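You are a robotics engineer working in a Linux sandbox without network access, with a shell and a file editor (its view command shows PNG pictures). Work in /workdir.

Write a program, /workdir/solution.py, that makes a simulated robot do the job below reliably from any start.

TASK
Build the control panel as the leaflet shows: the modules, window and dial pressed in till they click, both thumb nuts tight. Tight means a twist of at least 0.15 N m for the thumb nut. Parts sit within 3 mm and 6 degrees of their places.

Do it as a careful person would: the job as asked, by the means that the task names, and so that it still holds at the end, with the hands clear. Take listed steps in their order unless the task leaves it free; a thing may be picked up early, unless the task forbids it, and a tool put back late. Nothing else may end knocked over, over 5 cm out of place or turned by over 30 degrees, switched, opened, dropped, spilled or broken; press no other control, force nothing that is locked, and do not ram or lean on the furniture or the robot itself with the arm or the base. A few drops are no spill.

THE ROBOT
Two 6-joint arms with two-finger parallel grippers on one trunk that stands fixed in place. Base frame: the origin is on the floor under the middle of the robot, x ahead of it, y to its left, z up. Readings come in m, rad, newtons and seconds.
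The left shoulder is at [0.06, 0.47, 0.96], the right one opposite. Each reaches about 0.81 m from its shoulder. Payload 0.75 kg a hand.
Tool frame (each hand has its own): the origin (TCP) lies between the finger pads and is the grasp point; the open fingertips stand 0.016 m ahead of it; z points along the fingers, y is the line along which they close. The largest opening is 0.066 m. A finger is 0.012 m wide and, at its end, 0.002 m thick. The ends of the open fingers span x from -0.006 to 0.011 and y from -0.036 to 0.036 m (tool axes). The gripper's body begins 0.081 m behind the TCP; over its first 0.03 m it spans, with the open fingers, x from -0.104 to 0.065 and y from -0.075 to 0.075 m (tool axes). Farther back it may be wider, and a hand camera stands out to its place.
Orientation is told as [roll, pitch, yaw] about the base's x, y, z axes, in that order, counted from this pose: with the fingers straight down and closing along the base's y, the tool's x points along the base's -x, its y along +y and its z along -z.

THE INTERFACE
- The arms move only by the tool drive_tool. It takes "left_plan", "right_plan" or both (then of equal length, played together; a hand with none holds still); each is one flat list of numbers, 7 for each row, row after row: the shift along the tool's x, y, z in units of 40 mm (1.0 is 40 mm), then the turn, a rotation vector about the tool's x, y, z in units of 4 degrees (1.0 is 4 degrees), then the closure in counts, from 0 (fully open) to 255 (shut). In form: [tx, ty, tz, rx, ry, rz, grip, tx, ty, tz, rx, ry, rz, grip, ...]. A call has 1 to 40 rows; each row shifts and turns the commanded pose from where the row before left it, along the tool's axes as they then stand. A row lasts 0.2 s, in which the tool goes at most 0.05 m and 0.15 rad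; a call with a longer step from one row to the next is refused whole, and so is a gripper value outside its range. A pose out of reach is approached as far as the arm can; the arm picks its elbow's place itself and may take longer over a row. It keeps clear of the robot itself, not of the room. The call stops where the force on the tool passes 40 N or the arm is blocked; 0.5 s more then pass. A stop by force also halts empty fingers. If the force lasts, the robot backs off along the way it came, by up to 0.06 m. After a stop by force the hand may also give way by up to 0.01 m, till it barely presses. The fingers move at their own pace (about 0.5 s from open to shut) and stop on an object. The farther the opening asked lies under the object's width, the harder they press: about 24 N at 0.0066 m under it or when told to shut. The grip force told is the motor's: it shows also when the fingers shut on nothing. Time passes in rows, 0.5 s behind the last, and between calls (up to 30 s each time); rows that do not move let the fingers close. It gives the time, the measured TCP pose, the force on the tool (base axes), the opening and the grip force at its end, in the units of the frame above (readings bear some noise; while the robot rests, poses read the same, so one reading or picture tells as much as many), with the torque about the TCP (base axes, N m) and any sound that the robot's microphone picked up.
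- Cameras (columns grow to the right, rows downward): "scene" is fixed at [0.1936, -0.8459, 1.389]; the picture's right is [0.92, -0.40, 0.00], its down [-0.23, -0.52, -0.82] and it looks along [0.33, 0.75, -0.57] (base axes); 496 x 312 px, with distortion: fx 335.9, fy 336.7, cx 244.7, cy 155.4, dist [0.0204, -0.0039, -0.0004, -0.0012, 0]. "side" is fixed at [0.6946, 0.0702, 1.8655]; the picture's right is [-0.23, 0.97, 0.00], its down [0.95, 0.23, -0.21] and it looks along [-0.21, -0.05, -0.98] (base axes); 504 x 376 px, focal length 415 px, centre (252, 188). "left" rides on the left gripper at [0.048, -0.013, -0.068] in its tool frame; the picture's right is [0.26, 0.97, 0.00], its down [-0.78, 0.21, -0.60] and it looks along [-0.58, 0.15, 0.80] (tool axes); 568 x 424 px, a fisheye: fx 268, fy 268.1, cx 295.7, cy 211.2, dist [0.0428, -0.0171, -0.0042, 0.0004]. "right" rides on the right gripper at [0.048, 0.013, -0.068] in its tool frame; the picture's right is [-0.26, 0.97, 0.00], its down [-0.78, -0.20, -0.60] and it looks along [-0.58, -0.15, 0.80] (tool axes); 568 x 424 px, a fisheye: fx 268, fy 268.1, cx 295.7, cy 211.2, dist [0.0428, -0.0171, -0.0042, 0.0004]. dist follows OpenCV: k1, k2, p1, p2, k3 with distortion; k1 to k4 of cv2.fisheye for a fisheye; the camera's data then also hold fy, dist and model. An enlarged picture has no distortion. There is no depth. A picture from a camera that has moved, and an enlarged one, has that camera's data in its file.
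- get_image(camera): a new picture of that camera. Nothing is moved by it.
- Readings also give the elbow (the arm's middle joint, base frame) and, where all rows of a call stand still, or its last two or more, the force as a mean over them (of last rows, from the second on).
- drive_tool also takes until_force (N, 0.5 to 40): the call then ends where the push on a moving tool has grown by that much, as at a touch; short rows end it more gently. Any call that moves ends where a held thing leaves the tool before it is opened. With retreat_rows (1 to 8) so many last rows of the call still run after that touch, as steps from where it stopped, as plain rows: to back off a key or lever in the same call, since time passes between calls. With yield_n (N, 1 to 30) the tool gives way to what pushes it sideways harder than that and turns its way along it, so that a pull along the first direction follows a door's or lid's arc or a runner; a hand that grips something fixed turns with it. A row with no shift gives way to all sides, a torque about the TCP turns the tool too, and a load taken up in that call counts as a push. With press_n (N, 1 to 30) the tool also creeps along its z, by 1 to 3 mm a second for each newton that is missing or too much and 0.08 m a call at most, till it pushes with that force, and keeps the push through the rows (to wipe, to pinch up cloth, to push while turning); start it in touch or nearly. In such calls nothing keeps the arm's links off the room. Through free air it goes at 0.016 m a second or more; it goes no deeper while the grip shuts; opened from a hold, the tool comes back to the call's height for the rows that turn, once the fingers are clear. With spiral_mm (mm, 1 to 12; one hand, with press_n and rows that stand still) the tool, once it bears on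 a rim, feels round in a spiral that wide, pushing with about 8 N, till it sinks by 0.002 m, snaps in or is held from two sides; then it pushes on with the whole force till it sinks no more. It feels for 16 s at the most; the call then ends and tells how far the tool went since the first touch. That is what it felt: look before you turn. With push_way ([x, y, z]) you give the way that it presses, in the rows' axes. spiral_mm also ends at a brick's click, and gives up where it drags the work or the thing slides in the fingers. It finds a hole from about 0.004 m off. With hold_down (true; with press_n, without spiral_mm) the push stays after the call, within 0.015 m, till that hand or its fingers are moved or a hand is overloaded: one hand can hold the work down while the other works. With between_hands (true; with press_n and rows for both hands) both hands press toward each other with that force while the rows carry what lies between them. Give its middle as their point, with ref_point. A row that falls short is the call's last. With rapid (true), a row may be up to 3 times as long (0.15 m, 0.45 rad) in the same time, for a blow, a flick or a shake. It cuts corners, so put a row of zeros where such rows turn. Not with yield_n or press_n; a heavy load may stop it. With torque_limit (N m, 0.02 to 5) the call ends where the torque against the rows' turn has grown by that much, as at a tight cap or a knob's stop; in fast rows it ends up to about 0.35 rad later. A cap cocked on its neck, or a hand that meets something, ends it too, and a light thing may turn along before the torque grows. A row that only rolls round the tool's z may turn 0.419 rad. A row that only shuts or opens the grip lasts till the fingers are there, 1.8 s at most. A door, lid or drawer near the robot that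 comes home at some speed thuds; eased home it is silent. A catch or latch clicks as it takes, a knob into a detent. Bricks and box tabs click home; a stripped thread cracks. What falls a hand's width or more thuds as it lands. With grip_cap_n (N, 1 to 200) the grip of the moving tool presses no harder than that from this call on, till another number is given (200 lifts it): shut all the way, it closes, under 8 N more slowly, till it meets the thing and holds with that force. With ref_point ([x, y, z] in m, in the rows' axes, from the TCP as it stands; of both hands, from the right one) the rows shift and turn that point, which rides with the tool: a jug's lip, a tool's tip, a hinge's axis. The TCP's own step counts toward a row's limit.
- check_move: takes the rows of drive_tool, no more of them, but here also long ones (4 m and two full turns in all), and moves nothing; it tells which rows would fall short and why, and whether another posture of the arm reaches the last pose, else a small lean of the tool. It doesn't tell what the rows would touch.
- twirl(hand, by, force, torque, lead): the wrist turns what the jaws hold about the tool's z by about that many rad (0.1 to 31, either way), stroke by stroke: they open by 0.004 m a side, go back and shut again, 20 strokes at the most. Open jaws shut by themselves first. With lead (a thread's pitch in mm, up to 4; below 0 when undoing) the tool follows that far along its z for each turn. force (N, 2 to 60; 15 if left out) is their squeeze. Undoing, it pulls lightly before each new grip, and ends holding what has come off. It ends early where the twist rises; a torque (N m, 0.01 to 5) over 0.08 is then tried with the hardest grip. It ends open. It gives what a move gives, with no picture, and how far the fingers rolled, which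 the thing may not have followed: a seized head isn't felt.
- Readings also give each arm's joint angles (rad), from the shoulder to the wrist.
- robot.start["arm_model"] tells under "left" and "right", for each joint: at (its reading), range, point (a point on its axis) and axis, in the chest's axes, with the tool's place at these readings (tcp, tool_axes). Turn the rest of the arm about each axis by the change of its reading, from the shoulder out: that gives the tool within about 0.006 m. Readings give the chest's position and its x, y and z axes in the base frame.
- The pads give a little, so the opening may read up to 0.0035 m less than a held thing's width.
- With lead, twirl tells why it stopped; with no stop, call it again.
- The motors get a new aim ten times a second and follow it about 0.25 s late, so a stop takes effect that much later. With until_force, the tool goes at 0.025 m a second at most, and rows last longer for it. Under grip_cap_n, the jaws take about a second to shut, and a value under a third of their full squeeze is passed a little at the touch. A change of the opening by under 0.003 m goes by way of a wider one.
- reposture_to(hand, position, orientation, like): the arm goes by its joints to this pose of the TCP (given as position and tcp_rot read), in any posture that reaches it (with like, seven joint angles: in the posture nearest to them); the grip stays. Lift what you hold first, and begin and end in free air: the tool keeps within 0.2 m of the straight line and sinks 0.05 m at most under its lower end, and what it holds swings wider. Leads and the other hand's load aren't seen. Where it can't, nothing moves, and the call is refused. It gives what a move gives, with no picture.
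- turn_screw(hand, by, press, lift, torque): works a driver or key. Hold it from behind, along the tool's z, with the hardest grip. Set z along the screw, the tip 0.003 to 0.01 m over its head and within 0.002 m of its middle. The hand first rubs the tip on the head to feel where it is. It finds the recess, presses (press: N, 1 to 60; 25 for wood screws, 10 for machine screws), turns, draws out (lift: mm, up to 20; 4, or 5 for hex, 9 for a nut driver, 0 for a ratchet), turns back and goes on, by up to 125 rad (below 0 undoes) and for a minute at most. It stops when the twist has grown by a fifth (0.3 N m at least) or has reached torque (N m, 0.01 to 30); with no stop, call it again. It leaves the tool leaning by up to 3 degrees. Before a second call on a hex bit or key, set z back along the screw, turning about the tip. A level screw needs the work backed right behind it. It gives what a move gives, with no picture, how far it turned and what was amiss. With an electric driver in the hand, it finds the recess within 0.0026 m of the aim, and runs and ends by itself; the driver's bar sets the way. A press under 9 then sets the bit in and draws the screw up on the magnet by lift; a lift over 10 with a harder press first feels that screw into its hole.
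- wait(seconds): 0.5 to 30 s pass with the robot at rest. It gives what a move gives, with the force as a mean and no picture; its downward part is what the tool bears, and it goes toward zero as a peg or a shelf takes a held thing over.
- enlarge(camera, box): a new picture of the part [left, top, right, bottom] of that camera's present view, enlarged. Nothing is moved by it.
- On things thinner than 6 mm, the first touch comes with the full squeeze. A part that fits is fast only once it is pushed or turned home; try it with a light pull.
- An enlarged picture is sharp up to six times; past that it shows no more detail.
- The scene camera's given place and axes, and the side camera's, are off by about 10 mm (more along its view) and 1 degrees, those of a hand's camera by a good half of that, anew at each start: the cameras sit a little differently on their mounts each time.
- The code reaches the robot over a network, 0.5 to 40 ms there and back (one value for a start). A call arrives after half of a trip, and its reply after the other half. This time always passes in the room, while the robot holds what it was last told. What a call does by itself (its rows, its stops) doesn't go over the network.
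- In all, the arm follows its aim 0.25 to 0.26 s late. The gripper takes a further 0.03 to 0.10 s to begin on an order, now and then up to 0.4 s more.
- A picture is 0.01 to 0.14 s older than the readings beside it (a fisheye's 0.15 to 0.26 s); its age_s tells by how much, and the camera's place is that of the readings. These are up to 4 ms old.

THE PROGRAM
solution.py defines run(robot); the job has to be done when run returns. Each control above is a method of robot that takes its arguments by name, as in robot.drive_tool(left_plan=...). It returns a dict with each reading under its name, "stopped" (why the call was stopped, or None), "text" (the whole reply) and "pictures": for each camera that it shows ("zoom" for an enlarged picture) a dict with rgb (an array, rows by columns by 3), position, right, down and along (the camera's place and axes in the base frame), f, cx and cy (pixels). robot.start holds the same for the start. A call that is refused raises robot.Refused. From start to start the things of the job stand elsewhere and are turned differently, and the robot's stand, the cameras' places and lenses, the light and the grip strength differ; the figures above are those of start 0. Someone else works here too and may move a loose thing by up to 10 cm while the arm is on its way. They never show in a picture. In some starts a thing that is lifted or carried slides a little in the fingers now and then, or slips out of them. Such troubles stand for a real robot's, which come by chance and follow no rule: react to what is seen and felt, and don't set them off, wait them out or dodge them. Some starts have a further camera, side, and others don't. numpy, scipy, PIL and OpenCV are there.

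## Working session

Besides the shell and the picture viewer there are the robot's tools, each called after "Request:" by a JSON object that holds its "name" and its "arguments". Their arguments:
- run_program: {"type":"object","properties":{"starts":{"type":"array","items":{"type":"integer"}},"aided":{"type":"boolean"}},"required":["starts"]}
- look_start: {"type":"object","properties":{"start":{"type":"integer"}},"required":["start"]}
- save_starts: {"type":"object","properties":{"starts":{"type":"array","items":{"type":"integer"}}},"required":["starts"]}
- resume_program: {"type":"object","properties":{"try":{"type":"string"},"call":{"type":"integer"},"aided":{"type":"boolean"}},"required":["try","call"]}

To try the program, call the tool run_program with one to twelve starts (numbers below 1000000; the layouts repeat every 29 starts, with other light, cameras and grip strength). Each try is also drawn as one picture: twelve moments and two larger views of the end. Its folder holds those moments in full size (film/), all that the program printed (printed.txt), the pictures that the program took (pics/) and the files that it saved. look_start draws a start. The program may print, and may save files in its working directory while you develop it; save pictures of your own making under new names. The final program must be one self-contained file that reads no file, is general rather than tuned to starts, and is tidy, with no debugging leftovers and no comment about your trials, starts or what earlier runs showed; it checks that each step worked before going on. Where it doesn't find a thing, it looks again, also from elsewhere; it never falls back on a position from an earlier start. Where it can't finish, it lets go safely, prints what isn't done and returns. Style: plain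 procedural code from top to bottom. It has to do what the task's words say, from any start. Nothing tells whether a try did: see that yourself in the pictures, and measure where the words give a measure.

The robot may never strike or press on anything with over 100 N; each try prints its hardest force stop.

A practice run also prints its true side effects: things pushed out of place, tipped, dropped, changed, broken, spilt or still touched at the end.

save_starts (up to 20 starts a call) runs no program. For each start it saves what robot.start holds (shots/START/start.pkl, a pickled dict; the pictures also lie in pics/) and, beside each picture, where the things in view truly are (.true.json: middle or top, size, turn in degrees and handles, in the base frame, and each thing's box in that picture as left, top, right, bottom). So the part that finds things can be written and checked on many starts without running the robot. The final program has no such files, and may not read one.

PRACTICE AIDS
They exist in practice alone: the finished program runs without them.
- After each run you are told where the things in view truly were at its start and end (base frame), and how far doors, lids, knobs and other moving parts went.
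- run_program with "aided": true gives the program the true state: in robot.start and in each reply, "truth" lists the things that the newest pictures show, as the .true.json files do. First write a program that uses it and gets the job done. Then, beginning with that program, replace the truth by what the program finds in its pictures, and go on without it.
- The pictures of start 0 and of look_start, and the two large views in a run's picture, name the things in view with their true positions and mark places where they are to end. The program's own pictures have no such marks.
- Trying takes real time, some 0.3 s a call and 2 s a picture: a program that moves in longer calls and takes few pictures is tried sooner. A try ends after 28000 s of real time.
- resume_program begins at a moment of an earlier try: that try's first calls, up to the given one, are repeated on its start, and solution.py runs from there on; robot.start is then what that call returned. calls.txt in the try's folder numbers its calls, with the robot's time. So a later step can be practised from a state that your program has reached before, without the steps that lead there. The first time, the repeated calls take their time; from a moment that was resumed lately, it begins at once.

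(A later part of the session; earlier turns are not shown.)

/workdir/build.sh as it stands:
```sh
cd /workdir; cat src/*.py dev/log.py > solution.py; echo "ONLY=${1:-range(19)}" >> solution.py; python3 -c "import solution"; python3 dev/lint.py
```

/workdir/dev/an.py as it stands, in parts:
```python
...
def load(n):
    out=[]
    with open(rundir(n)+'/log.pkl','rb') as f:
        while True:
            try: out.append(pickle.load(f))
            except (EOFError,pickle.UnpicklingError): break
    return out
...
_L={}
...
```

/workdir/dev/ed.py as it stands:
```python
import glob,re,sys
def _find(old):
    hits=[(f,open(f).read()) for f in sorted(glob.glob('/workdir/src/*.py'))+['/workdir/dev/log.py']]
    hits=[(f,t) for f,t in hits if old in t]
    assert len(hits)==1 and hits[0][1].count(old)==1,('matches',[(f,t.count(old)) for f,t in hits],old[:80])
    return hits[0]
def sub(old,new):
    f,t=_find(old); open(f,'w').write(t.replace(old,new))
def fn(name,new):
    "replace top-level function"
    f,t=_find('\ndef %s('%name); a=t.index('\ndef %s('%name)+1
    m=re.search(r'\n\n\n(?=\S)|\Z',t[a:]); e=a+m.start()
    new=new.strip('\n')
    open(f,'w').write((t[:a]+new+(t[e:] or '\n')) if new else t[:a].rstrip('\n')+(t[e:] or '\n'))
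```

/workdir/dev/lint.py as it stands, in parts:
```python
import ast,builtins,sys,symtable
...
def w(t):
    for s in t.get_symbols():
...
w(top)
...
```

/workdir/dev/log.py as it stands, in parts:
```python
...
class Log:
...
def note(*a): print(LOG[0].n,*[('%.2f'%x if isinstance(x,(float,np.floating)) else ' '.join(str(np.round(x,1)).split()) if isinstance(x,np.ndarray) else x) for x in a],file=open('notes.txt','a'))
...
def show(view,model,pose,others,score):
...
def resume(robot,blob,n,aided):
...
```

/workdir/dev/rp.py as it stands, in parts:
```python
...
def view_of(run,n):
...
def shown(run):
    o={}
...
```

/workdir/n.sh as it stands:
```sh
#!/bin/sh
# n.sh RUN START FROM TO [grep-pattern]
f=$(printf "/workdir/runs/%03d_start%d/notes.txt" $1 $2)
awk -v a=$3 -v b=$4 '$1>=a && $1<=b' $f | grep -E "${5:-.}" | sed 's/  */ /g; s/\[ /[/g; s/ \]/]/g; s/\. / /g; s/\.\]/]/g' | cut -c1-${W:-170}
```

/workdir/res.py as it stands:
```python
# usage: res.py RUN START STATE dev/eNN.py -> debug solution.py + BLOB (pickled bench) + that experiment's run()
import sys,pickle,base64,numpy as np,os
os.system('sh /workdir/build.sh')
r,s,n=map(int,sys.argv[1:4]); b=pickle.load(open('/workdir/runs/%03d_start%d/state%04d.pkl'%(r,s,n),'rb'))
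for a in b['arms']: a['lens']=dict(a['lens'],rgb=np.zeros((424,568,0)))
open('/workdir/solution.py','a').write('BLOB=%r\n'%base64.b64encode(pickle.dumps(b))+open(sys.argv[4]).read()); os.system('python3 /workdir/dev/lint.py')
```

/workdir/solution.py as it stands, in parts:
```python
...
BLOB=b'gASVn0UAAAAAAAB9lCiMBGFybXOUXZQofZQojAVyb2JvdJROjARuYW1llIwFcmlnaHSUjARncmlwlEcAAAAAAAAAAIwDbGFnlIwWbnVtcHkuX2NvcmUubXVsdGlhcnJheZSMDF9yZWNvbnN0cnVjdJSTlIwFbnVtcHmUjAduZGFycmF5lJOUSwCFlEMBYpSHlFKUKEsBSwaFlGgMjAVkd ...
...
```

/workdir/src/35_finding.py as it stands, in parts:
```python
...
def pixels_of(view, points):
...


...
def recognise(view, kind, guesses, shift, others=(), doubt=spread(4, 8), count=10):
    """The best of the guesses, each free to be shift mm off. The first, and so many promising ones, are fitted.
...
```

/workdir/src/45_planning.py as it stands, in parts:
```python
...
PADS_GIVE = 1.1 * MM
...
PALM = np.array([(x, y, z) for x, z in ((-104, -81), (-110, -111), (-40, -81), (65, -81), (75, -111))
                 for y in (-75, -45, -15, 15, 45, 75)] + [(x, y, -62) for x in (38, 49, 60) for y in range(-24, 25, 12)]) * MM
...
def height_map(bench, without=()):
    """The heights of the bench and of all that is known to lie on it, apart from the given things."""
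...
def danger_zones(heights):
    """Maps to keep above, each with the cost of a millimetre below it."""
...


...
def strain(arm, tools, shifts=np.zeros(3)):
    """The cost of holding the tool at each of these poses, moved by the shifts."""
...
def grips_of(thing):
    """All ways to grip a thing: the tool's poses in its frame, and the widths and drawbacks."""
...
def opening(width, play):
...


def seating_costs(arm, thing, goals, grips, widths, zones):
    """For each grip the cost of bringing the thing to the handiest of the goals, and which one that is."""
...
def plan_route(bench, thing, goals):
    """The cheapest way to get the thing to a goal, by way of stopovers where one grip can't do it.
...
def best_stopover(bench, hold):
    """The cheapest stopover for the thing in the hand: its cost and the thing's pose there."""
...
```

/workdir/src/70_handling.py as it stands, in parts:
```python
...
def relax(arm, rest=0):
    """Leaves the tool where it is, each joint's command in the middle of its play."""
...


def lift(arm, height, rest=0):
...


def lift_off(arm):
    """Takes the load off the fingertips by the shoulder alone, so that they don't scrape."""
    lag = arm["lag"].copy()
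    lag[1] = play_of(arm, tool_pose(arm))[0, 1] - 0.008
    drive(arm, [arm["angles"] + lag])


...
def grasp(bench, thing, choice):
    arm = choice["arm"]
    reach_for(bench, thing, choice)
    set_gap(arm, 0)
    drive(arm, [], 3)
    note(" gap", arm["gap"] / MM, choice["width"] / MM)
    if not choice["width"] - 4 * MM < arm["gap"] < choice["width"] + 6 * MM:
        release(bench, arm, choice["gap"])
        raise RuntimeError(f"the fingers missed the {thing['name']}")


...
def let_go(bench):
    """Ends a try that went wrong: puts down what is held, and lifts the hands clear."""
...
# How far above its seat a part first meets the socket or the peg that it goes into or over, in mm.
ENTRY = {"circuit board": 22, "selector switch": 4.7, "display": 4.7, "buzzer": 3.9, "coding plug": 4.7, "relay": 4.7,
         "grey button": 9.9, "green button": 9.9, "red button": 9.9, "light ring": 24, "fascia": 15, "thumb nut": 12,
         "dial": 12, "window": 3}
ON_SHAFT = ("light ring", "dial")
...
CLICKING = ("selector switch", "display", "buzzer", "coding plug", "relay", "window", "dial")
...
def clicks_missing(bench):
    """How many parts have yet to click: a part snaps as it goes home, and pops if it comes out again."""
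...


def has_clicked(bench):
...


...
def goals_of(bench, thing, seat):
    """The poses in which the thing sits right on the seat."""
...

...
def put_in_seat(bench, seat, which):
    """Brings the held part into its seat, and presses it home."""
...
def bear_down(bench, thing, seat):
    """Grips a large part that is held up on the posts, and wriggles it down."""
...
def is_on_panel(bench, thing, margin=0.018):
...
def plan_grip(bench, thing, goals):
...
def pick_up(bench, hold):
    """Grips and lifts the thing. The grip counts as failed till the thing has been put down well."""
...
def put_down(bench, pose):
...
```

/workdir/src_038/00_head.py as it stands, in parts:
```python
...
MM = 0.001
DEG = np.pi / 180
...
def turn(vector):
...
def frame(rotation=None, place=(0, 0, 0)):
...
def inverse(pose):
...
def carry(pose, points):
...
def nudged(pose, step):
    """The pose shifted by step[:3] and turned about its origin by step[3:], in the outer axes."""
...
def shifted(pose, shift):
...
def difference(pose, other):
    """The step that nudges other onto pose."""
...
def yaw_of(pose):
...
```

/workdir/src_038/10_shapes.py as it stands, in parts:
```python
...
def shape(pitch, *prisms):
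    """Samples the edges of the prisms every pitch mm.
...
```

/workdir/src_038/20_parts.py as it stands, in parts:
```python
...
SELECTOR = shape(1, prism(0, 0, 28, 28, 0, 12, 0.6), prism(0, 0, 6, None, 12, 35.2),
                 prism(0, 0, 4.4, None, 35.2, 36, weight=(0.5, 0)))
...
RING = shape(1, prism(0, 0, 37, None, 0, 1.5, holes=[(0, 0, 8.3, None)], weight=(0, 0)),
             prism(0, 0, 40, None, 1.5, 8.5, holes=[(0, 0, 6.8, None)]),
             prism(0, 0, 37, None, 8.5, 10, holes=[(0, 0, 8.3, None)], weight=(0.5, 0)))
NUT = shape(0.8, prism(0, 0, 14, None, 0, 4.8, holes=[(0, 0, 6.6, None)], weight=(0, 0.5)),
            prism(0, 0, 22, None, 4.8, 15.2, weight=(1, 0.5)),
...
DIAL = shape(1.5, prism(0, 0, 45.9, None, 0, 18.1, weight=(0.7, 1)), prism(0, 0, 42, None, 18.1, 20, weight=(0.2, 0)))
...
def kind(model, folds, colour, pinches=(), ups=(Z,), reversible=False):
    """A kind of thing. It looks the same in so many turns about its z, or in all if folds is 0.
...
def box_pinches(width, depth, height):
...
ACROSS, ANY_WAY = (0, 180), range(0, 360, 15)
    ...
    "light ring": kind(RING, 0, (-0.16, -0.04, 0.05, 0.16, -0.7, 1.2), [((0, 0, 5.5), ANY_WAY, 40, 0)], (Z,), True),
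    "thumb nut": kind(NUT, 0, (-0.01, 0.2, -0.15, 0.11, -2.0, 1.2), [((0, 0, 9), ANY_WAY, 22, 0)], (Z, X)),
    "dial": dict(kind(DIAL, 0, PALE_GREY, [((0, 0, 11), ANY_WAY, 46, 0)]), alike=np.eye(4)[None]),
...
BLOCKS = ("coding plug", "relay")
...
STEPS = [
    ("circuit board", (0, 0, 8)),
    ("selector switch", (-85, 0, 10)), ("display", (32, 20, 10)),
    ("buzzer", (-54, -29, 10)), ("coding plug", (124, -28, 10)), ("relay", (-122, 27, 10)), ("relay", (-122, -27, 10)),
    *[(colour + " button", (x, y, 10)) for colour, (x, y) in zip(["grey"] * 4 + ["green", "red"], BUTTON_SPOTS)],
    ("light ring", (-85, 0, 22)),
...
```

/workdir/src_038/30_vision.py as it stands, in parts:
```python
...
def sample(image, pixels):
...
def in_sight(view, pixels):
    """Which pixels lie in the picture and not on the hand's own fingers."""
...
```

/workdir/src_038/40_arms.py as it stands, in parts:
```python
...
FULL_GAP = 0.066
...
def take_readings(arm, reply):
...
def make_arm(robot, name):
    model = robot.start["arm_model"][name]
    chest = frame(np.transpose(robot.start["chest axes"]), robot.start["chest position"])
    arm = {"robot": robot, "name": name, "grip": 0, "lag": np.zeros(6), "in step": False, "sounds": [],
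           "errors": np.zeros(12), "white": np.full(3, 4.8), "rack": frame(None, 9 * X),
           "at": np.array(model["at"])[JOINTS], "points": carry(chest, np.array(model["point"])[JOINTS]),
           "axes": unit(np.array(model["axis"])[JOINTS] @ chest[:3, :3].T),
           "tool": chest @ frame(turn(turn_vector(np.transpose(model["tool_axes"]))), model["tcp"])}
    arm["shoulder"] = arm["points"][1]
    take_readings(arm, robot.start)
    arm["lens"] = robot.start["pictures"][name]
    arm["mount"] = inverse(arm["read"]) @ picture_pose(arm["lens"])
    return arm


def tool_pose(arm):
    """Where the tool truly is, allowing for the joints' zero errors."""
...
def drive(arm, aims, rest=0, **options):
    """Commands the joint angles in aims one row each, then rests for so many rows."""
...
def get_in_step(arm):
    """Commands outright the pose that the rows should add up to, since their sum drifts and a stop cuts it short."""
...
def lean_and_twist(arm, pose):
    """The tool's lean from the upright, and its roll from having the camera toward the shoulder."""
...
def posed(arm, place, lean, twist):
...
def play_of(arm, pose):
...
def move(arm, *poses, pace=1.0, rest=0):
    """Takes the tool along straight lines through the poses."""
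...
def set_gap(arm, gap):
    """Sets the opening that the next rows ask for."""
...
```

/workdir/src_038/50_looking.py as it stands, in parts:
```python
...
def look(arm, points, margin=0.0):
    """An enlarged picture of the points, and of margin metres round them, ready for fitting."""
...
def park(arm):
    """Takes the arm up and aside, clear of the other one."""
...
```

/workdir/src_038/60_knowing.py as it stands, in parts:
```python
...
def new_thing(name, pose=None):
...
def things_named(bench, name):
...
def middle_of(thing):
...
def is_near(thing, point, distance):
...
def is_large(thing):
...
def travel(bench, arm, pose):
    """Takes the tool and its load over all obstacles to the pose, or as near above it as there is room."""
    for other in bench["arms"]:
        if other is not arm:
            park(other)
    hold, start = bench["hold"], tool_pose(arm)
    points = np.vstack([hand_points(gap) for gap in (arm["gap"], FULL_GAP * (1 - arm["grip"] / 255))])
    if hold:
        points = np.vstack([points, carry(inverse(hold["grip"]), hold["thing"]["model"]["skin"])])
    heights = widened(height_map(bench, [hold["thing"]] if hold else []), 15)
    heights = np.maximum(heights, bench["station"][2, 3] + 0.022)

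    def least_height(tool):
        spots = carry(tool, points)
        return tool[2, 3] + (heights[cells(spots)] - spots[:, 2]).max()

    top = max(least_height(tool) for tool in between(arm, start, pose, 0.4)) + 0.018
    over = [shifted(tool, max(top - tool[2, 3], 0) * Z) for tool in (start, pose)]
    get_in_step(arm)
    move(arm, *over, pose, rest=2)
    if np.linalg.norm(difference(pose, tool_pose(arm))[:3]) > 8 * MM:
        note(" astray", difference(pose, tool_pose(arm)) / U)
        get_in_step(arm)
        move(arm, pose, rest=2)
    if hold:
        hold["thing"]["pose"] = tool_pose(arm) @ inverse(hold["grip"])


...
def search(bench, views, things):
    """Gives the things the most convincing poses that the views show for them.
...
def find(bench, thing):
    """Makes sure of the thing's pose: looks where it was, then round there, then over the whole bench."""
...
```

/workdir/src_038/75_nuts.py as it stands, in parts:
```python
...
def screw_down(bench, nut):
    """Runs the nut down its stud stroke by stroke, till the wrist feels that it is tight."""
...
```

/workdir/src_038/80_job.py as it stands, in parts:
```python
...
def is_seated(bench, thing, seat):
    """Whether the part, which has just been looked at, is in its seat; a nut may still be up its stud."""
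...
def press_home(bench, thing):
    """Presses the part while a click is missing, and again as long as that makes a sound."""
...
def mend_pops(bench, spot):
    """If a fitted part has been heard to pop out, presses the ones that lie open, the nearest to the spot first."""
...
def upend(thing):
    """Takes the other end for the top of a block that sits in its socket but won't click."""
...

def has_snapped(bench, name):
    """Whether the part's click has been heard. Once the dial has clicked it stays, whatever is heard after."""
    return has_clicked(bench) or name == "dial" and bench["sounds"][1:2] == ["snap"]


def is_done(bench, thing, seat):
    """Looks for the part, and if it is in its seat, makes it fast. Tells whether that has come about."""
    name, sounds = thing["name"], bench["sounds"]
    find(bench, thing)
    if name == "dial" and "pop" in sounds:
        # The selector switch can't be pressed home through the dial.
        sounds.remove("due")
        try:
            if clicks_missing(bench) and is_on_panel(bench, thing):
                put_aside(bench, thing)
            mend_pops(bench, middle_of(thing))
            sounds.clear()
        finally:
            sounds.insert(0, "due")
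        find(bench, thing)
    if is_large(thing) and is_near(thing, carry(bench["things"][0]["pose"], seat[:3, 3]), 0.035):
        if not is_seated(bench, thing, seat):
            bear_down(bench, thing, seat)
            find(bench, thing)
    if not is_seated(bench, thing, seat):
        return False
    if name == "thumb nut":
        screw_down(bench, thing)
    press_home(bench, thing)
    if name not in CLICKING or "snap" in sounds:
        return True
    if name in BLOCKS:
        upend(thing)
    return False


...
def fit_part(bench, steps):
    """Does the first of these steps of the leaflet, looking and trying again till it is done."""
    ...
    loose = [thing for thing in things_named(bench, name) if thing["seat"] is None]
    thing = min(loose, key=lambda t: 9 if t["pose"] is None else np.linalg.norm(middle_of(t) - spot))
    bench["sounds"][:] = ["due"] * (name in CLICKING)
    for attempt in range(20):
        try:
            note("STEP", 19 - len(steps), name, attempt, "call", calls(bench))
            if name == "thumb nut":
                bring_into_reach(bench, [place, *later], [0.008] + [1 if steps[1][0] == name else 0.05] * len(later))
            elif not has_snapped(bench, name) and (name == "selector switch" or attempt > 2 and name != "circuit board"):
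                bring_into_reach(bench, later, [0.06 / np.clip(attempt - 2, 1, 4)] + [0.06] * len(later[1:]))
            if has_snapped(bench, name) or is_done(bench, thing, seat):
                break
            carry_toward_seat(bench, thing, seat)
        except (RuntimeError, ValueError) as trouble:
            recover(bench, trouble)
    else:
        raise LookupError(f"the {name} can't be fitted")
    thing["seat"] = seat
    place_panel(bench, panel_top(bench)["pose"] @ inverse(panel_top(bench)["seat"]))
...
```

```bash
cd /workdir
cat > src/77_dial.py <<'E'


# ---------------------------------------------------------------- taking the dial off again

def closeness(tool, other):
    """The cost of the nearness of two hands' bodies."""
    distance = np.linalg.norm(carry(tool, PALM)[:, None] - carry(other, PALM), axis=2).min()
    return (max(0.085 - distance, 0) / 0.008) ** 2


def best_meeting(bench, hold, helper):
    """Where the helper can best grip the held switch's body from under the ring: the switch's pose, and that grip."""
    grips = grips_of({"pinches": box_pinches(28, 28, 4.5)})[0]
    grips = grips[np.abs(grips[:, 2, 2] - np.sin(15 * DEG)) < 0.01]
    angles = np.mgrid[0:360:15, -40:21:10, -70:71:10].reshape(3, -1).T
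    place = (hold["arm"]["shoulder"] + helper["shoulder"]) / 2 * [1, 1, 0] + [0.3, 0, bench["station"][2, 3] + 0.2]
    poses = np.array([frame(rotation, place) for rotation in Rotation.from_euler("zyx", angles, degrees=True).as_matrix()])
    costs = strain(hold["arm"], poses @ hold["grip"])[:, None] + strain(helper, poses[:, None] @ grips)
    costs += [closeness(hold["grip"], grip) for grip in grips]
    i, j = np.unravel_index(costs.argmin(), costs.shape)
    note(" meeting", costs[i, j], angles[i], closeness(hold["grip"], grips[j]))
    return poses[i], grips[j]


def drawn_back(tool, distance):
    return tool @ frame(None, -distance * Z)


def sight_held(hold, others=()):
    """Brings an open hand near to what the other hand holds, and looks at it. Tells whether it is there."""
    arm, thing = hold["arm"], hold["thing"]
    tool = thing["pose"] @ hold["grip"]
    set_gap(arm, FULL_GAP)
    move(arm, shifted(drawn_back(tool, 0.1), 0.02 * Z), drawn_back(tool, 0.045), rest=2)
    view = look(arm, middle_of(thing), 0.05)
    guesses = [thing["pose"] @ frame(turn((a * X + b * Y) * DEG)) for a in (0, -8, 8) for b in (0, -8, 8)]
    score, thing["pose"] = recognise(view, thing, guesses, 12, others)
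    note(" held", score, difference(thing["pose"], guesses[0]) / U)
    show(view, thing["model"], thing["pose"], others, score)
    return score > 0.5


def take_over(hold):
    """Grips what the other hand holds."""
    arm, thing = hold["arm"], hold["thing"]
    tool = aim = thing["pose"] @ hold["grip"]
    set_gap(arm, opening(hold["width"], 8))
    for _ in range(4):
        move(arm, drawn_back(aim, 0.025), aim, pace=0.25, rest=1)
        miss = difference(tool, tool_pose(arm))
        note("  take", miss / U)
        if np.linalg.norm(miss[:3]) < 1.8 * MM:
            break
        aim = nudged(aim, 0.7 * miss)
    set_gap(arm, 0)
    drive(arm, [], 3)
    note(" gap", arm["gap"] / MM, hold["width"] / MM)
    if abs(arm["gap"] + PADS_GIVE - hold["width"]) > 3 * MM:
        back_off(arm)
        raise RuntimeError(f"the fingers missed the {thing['name']}")


def back_off(arm):
    """Opens a hand that has met the other one, and takes it away."""
    relax(arm)
    set_gap(arm, FULL_GAP)
    drive(arm, [], 3)
    move(arm, drawn_back(tool_pose(arm), 0.08), pace=0.4)
    park(arm)


def pull_apart(bench, dial_hold, hold):
    """Pulls the dial off the switch in the other hand, and puts it down while that hand waits aside."""
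    arm, helper, switch = dial_hold["arm"], hold["arm"], hold["thing"]
    tool = tool_pose(helper)
    for distance in (0.02, 0.04):
        move(arm, shifted(tool_pose(arm), distance * switch["pose"][:3, 2]), pace=0.1, rest=1)
        note(" pulled", difference(tool_pose(helper), tool) / U, bench["sounds"])
    bench["hold"] = dial_hold
    aside = helper["shoulder"] + [0.45, 0, tool[2, 3] - helper["shoulder"][2] + 0.03]
    move(helper, posed(helper, aside, turn(np.sign(helper["shoulder"][1]) * Z) @ lean_and_twist(helper, tool)[0],
                       lean_and_twist(helper, tool)[1]))
    helper["waiting"] = True
    try:
        put_down(bench, best_stopover(bench, dial_hold)[1])
    finally:
        let_go(bench)
        bench["hold"], helper["waiting"] = hold, False
    park(arm)
    move(helper, tool, rest=2)
    switch["pose"] = tool_pose(helper) @ inverse(hold["grip"])


def hand_back(bench, arm, seat):
    """Takes the switch from the other hand by its shaft, and lowers it through the fascia into its seat."""
    helper, switch = bench["hold"]["arm"], bench["hold"]["thing"]
    grips, widths, _ = grips_of(switch)
    costs, which = seating_costs(arm, switch, goals_of(bench, switch, seat), grips, widths, danger_zones(height_map(bench)))
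    costs += strain(arm, switch["pose"] @ grips) + [closeness(bench["hold"]["grip"], grip) for grip in grips]
    hold = dict(bench["hold"], arm=arm, grip=grips[costs.argmin()], width=widths[0])
    note(" hand back", costs.min())
    if not sight_held(hold):
        raise RuntimeError("the selector switch can't be made out between the fingers")
    take_over(hold)
    bench["hold"] = hold
    back_off(helper)
    put_in_seat(bench, seat, which[costs.argmin()])


def take_off_dial(bench, dial):
    """Takes the dial from the panel to the mat. If the selector switch comes out with it, parts them and puts that back."""
    selector, ring = things_named(bench, "selector switch") + things_named(bench, "light ring")
    switch = new_thing("switch with its ring", selector["pose"])
    dial_hold = plan_grip(bench, dial, dial["pose"][None])
    arm, helper = sorted(bench["arms"], key=lambda arm: arm is not dial_hold["arm"])
    hold = dict(plan_grip(bench, switch, switch["pose"][None]), arm=arm, width=dial_hold["width"])
    pick_up(bench, dial_hold)
    lift(arm, 0.06)
    if "snap" in bench["sounds"]:
        hold["grip"] = frame(turn(Z * (yaw_of(dial["pose"]) - yaw_of(switch["pose"]))), 24 * MM * Z) @ dial_hold["grip"]
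        pose, grip = best_meeting(bench, hold, helper)
        travel(bench, arm, pose @ hold["grip"])
        switch["pose"] = tool_pose(arm) @ inverse(hold["grip"])
        helping = dict(hold, arm=helper, grip=grip, width=28 * MM)
        if sight_held(helping, [(DIAL, dial["pose"])]):
            bench["hold"], dial["pose"] = hold, None
            try:
                take_over(helping)
                pull_apart(bench, dial_hold, helping)
                selector["pose"] = ring["pose"] = None
                hand_back(bench, arm, selector["seat"])
                return
            except RuntimeError as trouble:
                raise LookupError(f"the selector switch can't be put back: {trouble}") from trouble
        back_off(helper)
    put_down(bench, best_stopover(bench, dial_hold)[1])
E
cd dev; python3 - <<'E'
from ed import *
sub('''NUT = shape(0.8,''','''RINGED_SELECTOR = shape(1, *SELECTOR["solids"],
                        *[dict(body, foot=body["foot"] + 12 * MM, top=body["top"] + 12 * MM) for body in RING["solids"]])
NUT = shape(0.8,''')
sub('''    "thumb nut": kind(NUT,''','''    "switch with its ring": kind(RINGED_SELECTOR, 4, (-0.16, 0.6, -0.7, 0.16, -1.8, 1.2), [((0, 0, 29), ANY_WAY, 6, 0)]),
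    "thumb nut": kind(NUT,''')
sub('''         "dial": 12, "window": 3}''','''         "dial": 12, "window": 3, "switch with its ring": 23}''')
sub('''"in step": False, "sounds": [],''','''"in step": False, "waiting": False, "sounds": [],''')
sub('''        if other is not arm:
            park(other)''','''        if other is not arm and not other["waiting"]:
            park(other)''')
fn('has_snapped','''def clear_shaft(bench, dial):
    """Takes a dial that sits badly off the selector switch, and presses that home again if it has come loose."""
    bench["sounds"].remove("due")
    try:
        if is_on_panel(bench, dial, 0):
            take_off_dial(bench, dial)
        mend_pops(bench, middle_of(dial))
        if clicks_missing(bench):
            raise LookupError("the selector switch has come loose and won't click again")
        bench["sounds"].clear()
    finally:
        bench["sounds"].insert(0, "due")
''')
fn('is_done','''def is_done(bench, thing, seat):
    """Looks for the part, and if it is in its seat, makes it fast. Tells whether that has come about."""
    name, sounds = thing["name"], bench["sounds"]
    find(bench, thing)
    seated = is_seated(bench, thing, seat)
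    if name == "dial" and ("pop" in sounds or is_on_panel(bench, thing, 0) and not seated):
        # A loose selector switch can't be pressed home through the dial.
        clear_shaft(bench, thing)
        find(bench, thing)
        return False
    if not seated and is_large(thing) and is_near(thing, carry(bench["things"][0]["pose"], seat[:3, 3]), 0.035):
        bear_down(bench, thing, seat)
        find(bench, thing)
        seated = is_seated(bench, thing, seat)
    if not seated:
        return False
    if name == "thumb nut":
        screw_down(bench, thing)
    press_home(bench, thing)
    if name == "dial" and "pop" in sounds:
        raise RuntimeError("the selector switch has come loose")
    if name not in CLICKING or "snap" in sounds:
        return True
    if name in BLOCKS:
        upend(thing)
    return False
''')
sub('elif not has_snapped(bench, name) and','elif not has_clicked(bench) and')
sub('if has_snapped(bench, name) or is_done','if has_clicked(bench) or is_done')
E
cd ..; cat > dev/e24.py <<'E'
def run(robot):
    robot=Log(robot); bench=resume(robot,BLOB,1255,True); bench['sounds'][:]=[]
    for arm in bench['arms']:
        arm['waiting']=False; arm['sounds']=bench['sounds']; take_readings(arm,robot.start); arm['lag']=play_of(arm,tool_pose(arm)).mean(0); get_in_step(arm)
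    dial=things_named(bench,'dial')[0]; find(bench,dial); bench['sounds'][:]=['due','snap','pop']
    clear_shaft(bench,dial); fit_part(bench,STEPS[17:]); print('done')
E
python3 res.py 39 185 1200 dev/e24.py
```

```text
(no output)
```

Request:
{"name": "resume_program", "arguments": {"try": "039_start185", "call": 1255, "aided": true}}

```text
start 185: the program crashed; ended at 1991 s after 8 calls; force stops 0; side effects: none; picture: runs/041_start185/film.png
truly, at the start (base frame, m): panel housing middle [0.536, -0.01, 0.771], turned -93.0 degrees; circuit board middle [0.401, 0.002, 0.767], turned -93.0 degrees; grey push button middle [0.639, 0.19, 0.764], turned -85.0 degrees; grey push button middle [0.631, 0.305, 0.764], turned 93.0 degrees; grey push button middle [0.473, 0.425, 0.764], turned -47.0 degrees; grey push button middle [0.63, 0.069, 0.764], turned 100.0 degrees; green push button middle [0.546, 0.165, 0.764], turned -30.0 degrees; red push button middle [0.34, 0.282, 0.764], turned 142.0 degrees; light ring middle [0.656, 0.356, 0.754], turned -49.0 degrees; fascia middle [0.489, -0.256, 0.764], turned -3.0 degrees; display module middle [0.554, 0.449, 0.756], turned -48.0 degrees; selector switch middle [0.417, 0.306, 0.767], turned 2.0 degrees; relay middle [0.585, 0.371, 0.757], turned -14.0 degrees; relay middle [0.33, 0.114, 0.757], turned 67.0 degrees; coding plug middle [0.514, 0.326, 0.757], turned 126.0 degrees; buzzer middle [0.385, 0.429, 0.756], turned 136.0 degrees
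truly, at the end (base frame, m): panel housing middle [0.509, -0.019, 0.771], turned -88.0 degrees; grey push button middle [0.486, -0.08, 0.774], turned -108.0 degrees; grey push button middle [0.484, -0.024, 0.774], turned 12.0 degrees; grey push button middle [0.485, -0.051, 0.774], turned -147.0 degrees; grey push button middle [0.483, 0.004, 0.774], turned 32.0 degrees; green push button middle [0.488, -0.113, 0.774], turned -90.0 degrees; red push button middle [0.535, -0.118, 0.774], turned 83.0 degrees; fascia middle [0.509, -0.018, 0.775], turned -88.0 degrees; display module middle [0.53, -0.05, 0.768], turned -88.0 degrees; display window middle [0.534, -0.405, 0.754], turned 88.0 degrees; thumb nut middle [0.514, -0.157, 0.789], turned 12.0 degrees; thumb nut middle [0.503, 0.119, 0.789], turned 41.0 degrees; programme dial middle [0.505, 0.066, 0.793], turned -83.0 degrees; control panel kit board middle [0.581, -0.012, 0.749], turned -93.0 degrees; leaflet middle [0.753, 0.01, 0.882], turned -93.0 degrees; empty tape core middle [0.66, -0.71, 0.984], turned 90.0 degrees
Traceback (most recent call last):
  File "solution.py", line 2608, in run
    clear_shaft(bench,dial); fit_part(bench,STEPS[17:]); print('done')
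    ~~~~~~~~~~~^^^^^^^^^^^^
  File "solution.py", line 2433, in clear_shaft
    take_off_dial(bench, dial)
    ~~~~~~~~~~~~~^^^^^^^^^^^^^
  File "solution.py", line 2252, in take_off_dial
    hold = dict(plan_grip(bench, switch, switch["pose"][None]), arm=arm, width=dial_hold["width"])
                ~~~~~~~~~^^^^^^^^^^^^^^^^^^^^^^^^^^^^^^^^^^^^^
  File "solution.py", line 1995, in plan_grip
    raise RuntimeError(f"there is no way to grip the {thing['name']}")
RuntimeError: there is no way to grip the switch with its ring
```

```bash
cd /workdir; cat > tmp/dy.py <<'E'
import sys; sys.path.insert(0,'/workdir/dev')
import an,re,glob,numpy as np
for d in sorted(sum((glob.glob('/workdir/runs/%03d_*'%int(r)) for r in sys.argv[1:]),[])):
    run=(int(d.split('/')[-1][:3]),int(d.split('start')[1])); L=an.load(run); o=[]; names=set()
    for n,c in enumerate(L):
        T={t['name']:t for t in c[2].get('truth') or []}; names|=set(T)
        if 'programme dial' in T and T['programme dial']['centre'][2]>.785 and 'fascia' in T: o.append((n,c[0][:3],len(T),T['programme dial']['yaw']-T['fascia']['yaw'],T['programme dial']['centre'][2]))
    print(run,len(names),o[-3:],re.findall(r'seated\?.*(\[.*\])\n.*tap dial',open(d+'/notes.txt').read())); an._L.clear()
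E
python3 tmp/dy.py 41 40 34 | cut -c1-200
```

```text
(34, 103) 12 [] ['[0.3 0.3 1.7]']
(34, 107) 12 [] ['[2.2 5.2 1.1]']
(34, 111) 12 [] ['[0.1 0.2 0.1]']
(34, 115) 12 [] ['[0.1 0.1 0.8]']
(34, 58) 12 [] ['[0.1 0.1 0.2]']
(34, 62) 12 [] ['[2.6 5.1 2.1]']
(34, 68) 12 [] ['[0. 7.5 1.3]']
(34, 72) 12 [] ['[0.1 0.2 0.4]']
(34, 75) 12 [] []
(34, 79) 12 [] ['[0.4 0.7 0.5]']
(34, 89) 12 [] ['[0.1 0. 0.9]']
(34, 91) 12 [] []
(40, 185) 12 [] []
(41, 185) 12 [(6, 'rep', 12, 5.0, 0.793), (7, 'dri', 12, 5.0, 0.793), (8, 'enl', 12, 5.0, 0.793)] []
```

```bash
cd /workdir; cat > dev/dy.py <<'E'
# yaw of the dial's mark against the fascia, from every picture that shows the dial on its shaft
from rp import *
import re
def est(v,pose):
    spots=np.mgrid[-22:22:.3,-22:22:.3,20.2:21].reshape(3,-1).T; spots=spots[np.linalg.norm(spots[:,:2],axis=1)<22]; px=pixels_of(v,carry(pose,spots[None]*MM))
    red,green,_=np.log(sample(v['smooth'],px)[0]+20).T; r=red-green-np.median(red-green); w=np.clip(r/r.max(),.35,.55)-.35
    m=w@spots[:,:2]/w.sum(); e,V=np.linalg.eigh(np.cov(spots[:,:2].T,aweights=w,ddof=0)); x,y=V[:,1]*np.sign(m@V[:,1])
    return (np.arctan2(-x,y)/DEG,np.arctan2(-m[0],m[1])/DEG,np.hypot(*m)) if r.max()>.2 and 2<e[1]**.5<4 and in_sight(v,px[0][w>0]).all() else None
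for d in sorted(sum((glob.glob('/workdir/runs/%03d_*'%int(r)) for r in sys.argv[1:]),[])):
    run=(int(d.split('/')[-1][:3]),int(d.split('start')[1])); t=open(d+'/notes.txt').read(); m=re.search(r'(\d+)  seated\?.* (\S+) ?\]\n.*tap dial',t)
    if not m: continue
    n0=int(m[1]); L=load(run); S=shown(run); P=S[n0][1]; o=[]; s0=max(int(x) for x in re.findall(r'(\d+) STEP',t) if int(x)<n0); done=int((re.findall(r'(\d+) DONE dial',t)+[n0+15])[0])
    for n in [n for n in range(s0,len(L)) if L[n][0]=='enlarge']:
        v=view_of(run,n); P=S[n][1] if n in S and S[n][0]==['fascia'] else P; e=est(v,P@frame(None,np.array([-85,0,14+1.8*(n<done)])*MM))
        if e: o.append('%s%.1f/%.1f'%('F' if n in S and S[n][0]==['fascia'] else '',*e[:2])+'*'*(n>done))
    print(run[1],m[2],'|',' '.join(o[:7])); an._L.clear()
E
cd dev; python3 dy.py 38 39
```

```text
145 1.6 | -1.6/-0.9 F-1.4/-1.4 -1.6/3.2* F-1.5/1.0*
146 0.1 | 0.2/-7.2 0.0/-7.6 F0.1/-5.2 0.9/-6.6 1.3/10.9* 1.3/-5.3* 1.5/1.2*
147 0.1 | 0.1/-2.5 0.0/-2.4 0.2/2.2 F0.1/-0.3 0.0/-1.3 -0.4/3.9* 0.2/2.8*
149 0.4 | F-0.2/1.0 -0.0/2.4 -0.8/-0.8* 0.0/4.4* 0.3/8.7* -0.2/6.7* F-0.2/2.1*
155 1.2 | F-1.2/-4.7 -1.4/-5.7 -2.0/-0.9* F-1.1/0.4*
158 0.4 | 0.3/-2.2 0.2/-3.6 F0.3/-4.8 0.1/-3.8 -1.0/3.6* F-0.5/-0.6*
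159 0.1 | 0.0/-2.9 0.1/-4.6 F0.3/-2.4 -0.3/-3.1* 0.0/-4.0* F0.4/1.8*
161 0.3 | 0.5/2.0 0.2/-0.3 F0.4/0.0 -0.0/18.3* F0.6/1.8*
162 2.1 | 1.4/1.9 0.9/-0.0 F1.5/1.5 1.1/1.1 0.8/3.1* F1.8/3.8*
165 0. | 0.5/2.2 0.1/-2.6 0.6/5.1 F0.3/5.1 0.3/0.8 F0.2/3.6*
166 0.6 | -0.8/-2.6 -0.1/-4.3 F-0.7/-3.0 -0.7/-4.3 -1.1/13.6* F-0.2/0.2*
170 1.6 | 1.7/4.3 F1.7/4.6 1.7/5.3 1.1/20.6* F8.8/7.2*
174 0.1 | 0.0/3.7 F0.1/2.0 -0.0/2.4 -0.1/6.6* F-0.6/5.7*
175 4.1 | -3.8/-10.5 -4.1/-9.2 F-4.1/-9.1 -3.6/-13.8 -3.6/3.9*
177 0.2 | -0.0/-0.2 0.2/-3.6 F0.5/-3.0 0.0/-1.5
185 3.4 | 3.3/-0.1 3.5/-1.3 F3.8/-1.4 3.7/-0.8 3.7/-1.0*
198 0.8 | -1.6/1.8 -1.3/0.5 F-1.2/0.1 -1.5/2.8 -1.2/5.6* F-0.9/1.0*
200 0.7 | -0.3/-5.4 F-0.2/-4.4 -0.9/-7.4 -0.9/-1.1* F0.4/3.6*
214 0. | -0.2/-3.4 0.0/-5.5 F0.1/-2.7 -0.0/-2.8
227 0. | -0.6/-2.6 F-0.3/-1.2 -0.7/5.2* F0.7/0.3*
229 1.7 | 1.6/4.3 F1.6/4.6 1.4/16.7* F1.3/5.9*
231 3. | -3.0/1.7 -3.2/0.0 F-3.1/0.1 -3.1/1.9/workdir/dev/dy.py:6: RuntimeWarning: divide by zero encountered in divide
  red,green,_=np.log(sample(v['smooth'],px)[0]+20).T; r=red-green-np.median(red-green); w=np.clip(r/r.max(),.35,.55)-.35
/workdir/dev/dy.py:6: RuntimeWarning: invalid value encountered in divide
  red,green,_=np.log(sample(v['smooth'],px)[0]+20).T; r=red-green-np.median(red-green); w=np.clip(r/r.max(),.35,.55)-.35
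```

```bash
cd /workdir/dev; python3 - <<'E'
from ed import *
sub('''    switch = new_thing("switch with its ring", selector["pose"])
''','''    switch = dict(new_thing("switch with its ring", selector["pose"]), origin=selector["pose"])
''')
sub('''    hold = dict(plan_grip(bench, switch, switch["pose"][None]), arm=arm, width=dial_hold["width"])
''','')
sub('''        hold["grip"] = frame(turn(Z * (yaw_of(dial["pose"]) - yaw_of(switch["pose"]))), 24 * MM * Z) @ dial_hold["grip"]
''','''        grip = frame(turn(Z * (yaw_of(dial["pose"]) - yaw_of(switch["pose"]))), 24 * MM * Z) @ dial_hold["grip"]
        hold = dict(dial_hold, thing=switch, grip=grip, stops=plan_route(bench, switch, dial["pose"][None])[1])
''')
E
cd ..; python3 res.py 39 185 1200 dev/e24.py
```

```text
(no output)
```

Request:
{"name": "resume_program", "arguments": {"try": "039_start185", "call": 1255}}

```text
start 185: the program crashed; ended at 2388 s after 270 calls; force stops 0; side effects: none; picture: runs/042_start185/film.png
truly, at the start (base frame, m): panel housing middle [0.536, -0.01, 0.771], turned -93.0 degrees; circuit board middle [0.401, 0.002, 0.767], turned -93.0 degrees; grey push button middle [0.639, 0.19, 0.764], turned -85.0 degrees; grey push button middle [0.631, 0.305, 0.764], turned 93.0 degrees; grey push button middle [0.473, 0.425, 0.764], turned -47.0 degrees; grey push button middle [0.63, 0.069, 0.764], turned 100.0 degrees; green push button middle [0.546, 0.165, 0.764], turned -30.0 degrees; red push button middle [0.34, 0.282, 0.764], turned 142.0 degrees; light ring middle [0.656, 0.356, 0.754], turned -49.0 degrees; fascia middle [0.489, -0.256, 0.764], turned -3.0 degrees; display module middle [0.554, 0.449, 0.756], turned -48.0 degrees; selector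 switch middle [0.417, 0.306, 0.767], turned 2.0 degrees; relay middle [0.585, 0.371, 0.757], turned -14.0 degrees; relay middle [0.33, 0.114, 0.757], turned 67.0 degrees; coding plug middle [0.514, 0.326, 0.757], turned 126.0 degrees; buzzer middle [0.385, 0.429, 0.756], turned 136.0 degrees
truly, at the end (base frame, m): panel housing middle [0.509, -0.019, 0.771], turned -88.0 degrees; circuit board middle [0.508, -0.018, 0.766], turned -88.0 degrees; grey push button middle [0.486, -0.079, 0.774], turned -107.0 degrees; grey push button middle [0.483, -0.023, 0.774], turned 12.0 degrees; grey push button middle [0.485, -0.051, 0.774], turned -147.0 degrees; grey push button middle [0.483, 0.005, 0.774], turned 32.0 degrees; green push button middle [0.487, -0.113, 0.774], turned -90.0 degrees; red push button middle [0.534, -0.117, 0.774], turned 83.0 degrees; fascia middle [0.509, -0.018, 0.775], turned -88.0 degrees; display module middle [0.53, -0.05, 0.768], turned -88.0 degrees; display window middle [0.534, -0.405, 0.754], turned 88.0 degrees; thumb nut middle [0.514, -0.157, 0.789], turned 12.0 degrees; thumb nut middle [0.503, 0.119, 0.789], turned 41.0 degrees; programme dial middle [0.422, 0.207, 0.783], turned -83.0 degrees; control panel kit board middle [0.581, -0.012, 0.749], turned -93.0 degrees; leaflet middle [0.753, 0.01, 0.882], turned -93.0 degrees
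Traceback (most recent call last):
  File "solution.py", line 2608, in run
    clear_shaft(bench,dial); fit_part(bench,STEPS[17:]); print('done')
                             ~~~~~~~~^^^^^^^^^^^^^^^^^^
  File "solution.py", line 2503, in fit_part
    if has_clicked(bench) or is_done(bench, thing, seat):
                             ~~~~~~~^^^^^^^^^^^^^^^^^^^^
  File "solution.py", line 2445, in is_done
    find(bench, thing)
    ~~~~^^^^^^^^^^^^^^
  File "solution.py", line 1560, in find
    raise LookupError(f"the {thing['name']} isn't found")
LookupError: the dial isn't found
```

```bash
cd /workdir; W=130 ./n.sh 42 185 1255 1500 | grep -v -E "mark|press" | head -70
```

```text
1260 examine dial left 0.65 [-1.2 -0.1 -0.9] tilt 6.40 foot 31.84
1263 examine dial left 0.64 [-1.2 -1.3 -0.1] tilt 0.71 foot 34.76
1263 plan left 0.35 lean 9.30 width 46.00 stretch 571.03
1266 hover 0.67 [1 0.5 -0.4 -0 -1.2 -0]
1267 approach [2.2 -2.4 3.5] -0.15 [4 -15 -5 1 -13 1]
1269 approach [0.3 0.5 -0.7] 0.21 [3 -8 -10 -1 4 2]
1270 gap 44.60 46.00
1272 hold 0.68 [-0.2 -0.3 -0.7 -0.8 -5.4 -2.4]
1272 hold 0.68 [-0.2 -0.3 -0.7 -0.8 -5.4 -2.4]
1273 meeting 9.59 [270 0 -50] 0.00
1277 held 0.13 [0.9 -1.4 4.7 9.9 -0.3 -2.6]
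1284 hold 0.57 [-0.1 0.1 0.5 -0.1 -0.8 1.1]
1284 hold 0.74 [0.1 0.2 0.1 1.1 5.4 2.8]
1286 set down [10.6 -8.8 24.5 -2.2 -2.8 0.1]
1289 STEP 17 dial 0 call 1289 t=2037 cpu=8
1292 examine dial left 0.66 [5.1 -1.4 -21.1] tilt 1.59 foot 3.00
1295 examine dial left 0.45 [6.4 4.9 -18.3] tilt 8.80 foot 3.00
1298 examine dial left 0.46 [1.3 -5.2 -18] tilt 9.71 foot 3.00
1301 examine dial left 0.55 [14.4 -7.5 -8] tilt 96.30 foot 3.00
1307 search dial 1.99 [426.3 210.5 765.2]
1310 examine dial left 0.45 [2 -3.1 10.6] tilt 35.47 foot 3.00
1313 examine dial left 0.38 [1.2 1.7 0.4] tilt 3.21 foot 3.00
1316 examine dial left 0.60 [-1.5 -15.5 -0.1] tilt 1.97 foot 3.00
1319 examine dial left 0.53 [10.7 -7.2 12.9] tilt 98.57 foot 3.00
1368 search dial 1.60 [425.7 211.7 764.3]
1372 examine dial left 0.44 [1.7 -3.5 10.5] tilt 36.65 foot 1.77
1375 examine dial left 0.38 [4.3 2.9 5] tilt 13.34 foot 3.00
1378 examine dial left 0.49 [-2 -8.1 4.3] tilt 11.24 foot 3.00
1381 examine dial left 0.45 [0.6 -6 4.9] tilt 12.94 foot 3.00
1426 astray [-1.7 -38.3 -0.4 0.3 0 -0.2]
1431 astray [-2.3 -35.9 -0.8 0.1 0 0.1]
1434 search window 2.56 [537 -403.2 756.5]
1434 search dial 1.89 [428.8 215.5 763.5]
1438 examine dial left 0.50 [-0.9 -8.9 12] tilt 34.29 foot 3.00
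1441 examine dial left 0.38 [-2.4 -4.2 5.7] tilt 13.12 foot 3.00
1444 examine dial left 0.50 [-4.6 -19.5 4.3] tilt 9.21 foot 3.00
1447 examine dial left 0.67 [8.5 -16.1 14.2] tilt 94.53 foot 3.00
1492 astray [-1.1 -19.7 -0.6 0.3 0.3 -0.1]
1497 astray [-0.7 -25.9 -0.8 -0.1 -0.1 -0.1]
1500 search window 2.46 [537.5 -403.7 758.8]
1500 search dial 1.95 [422.5 211.3 760.5]
```

```bash
cd /workdir; python3 v.py 42 185 1272 1277 1284 2>/dev/null
```

```text
(no output)
```

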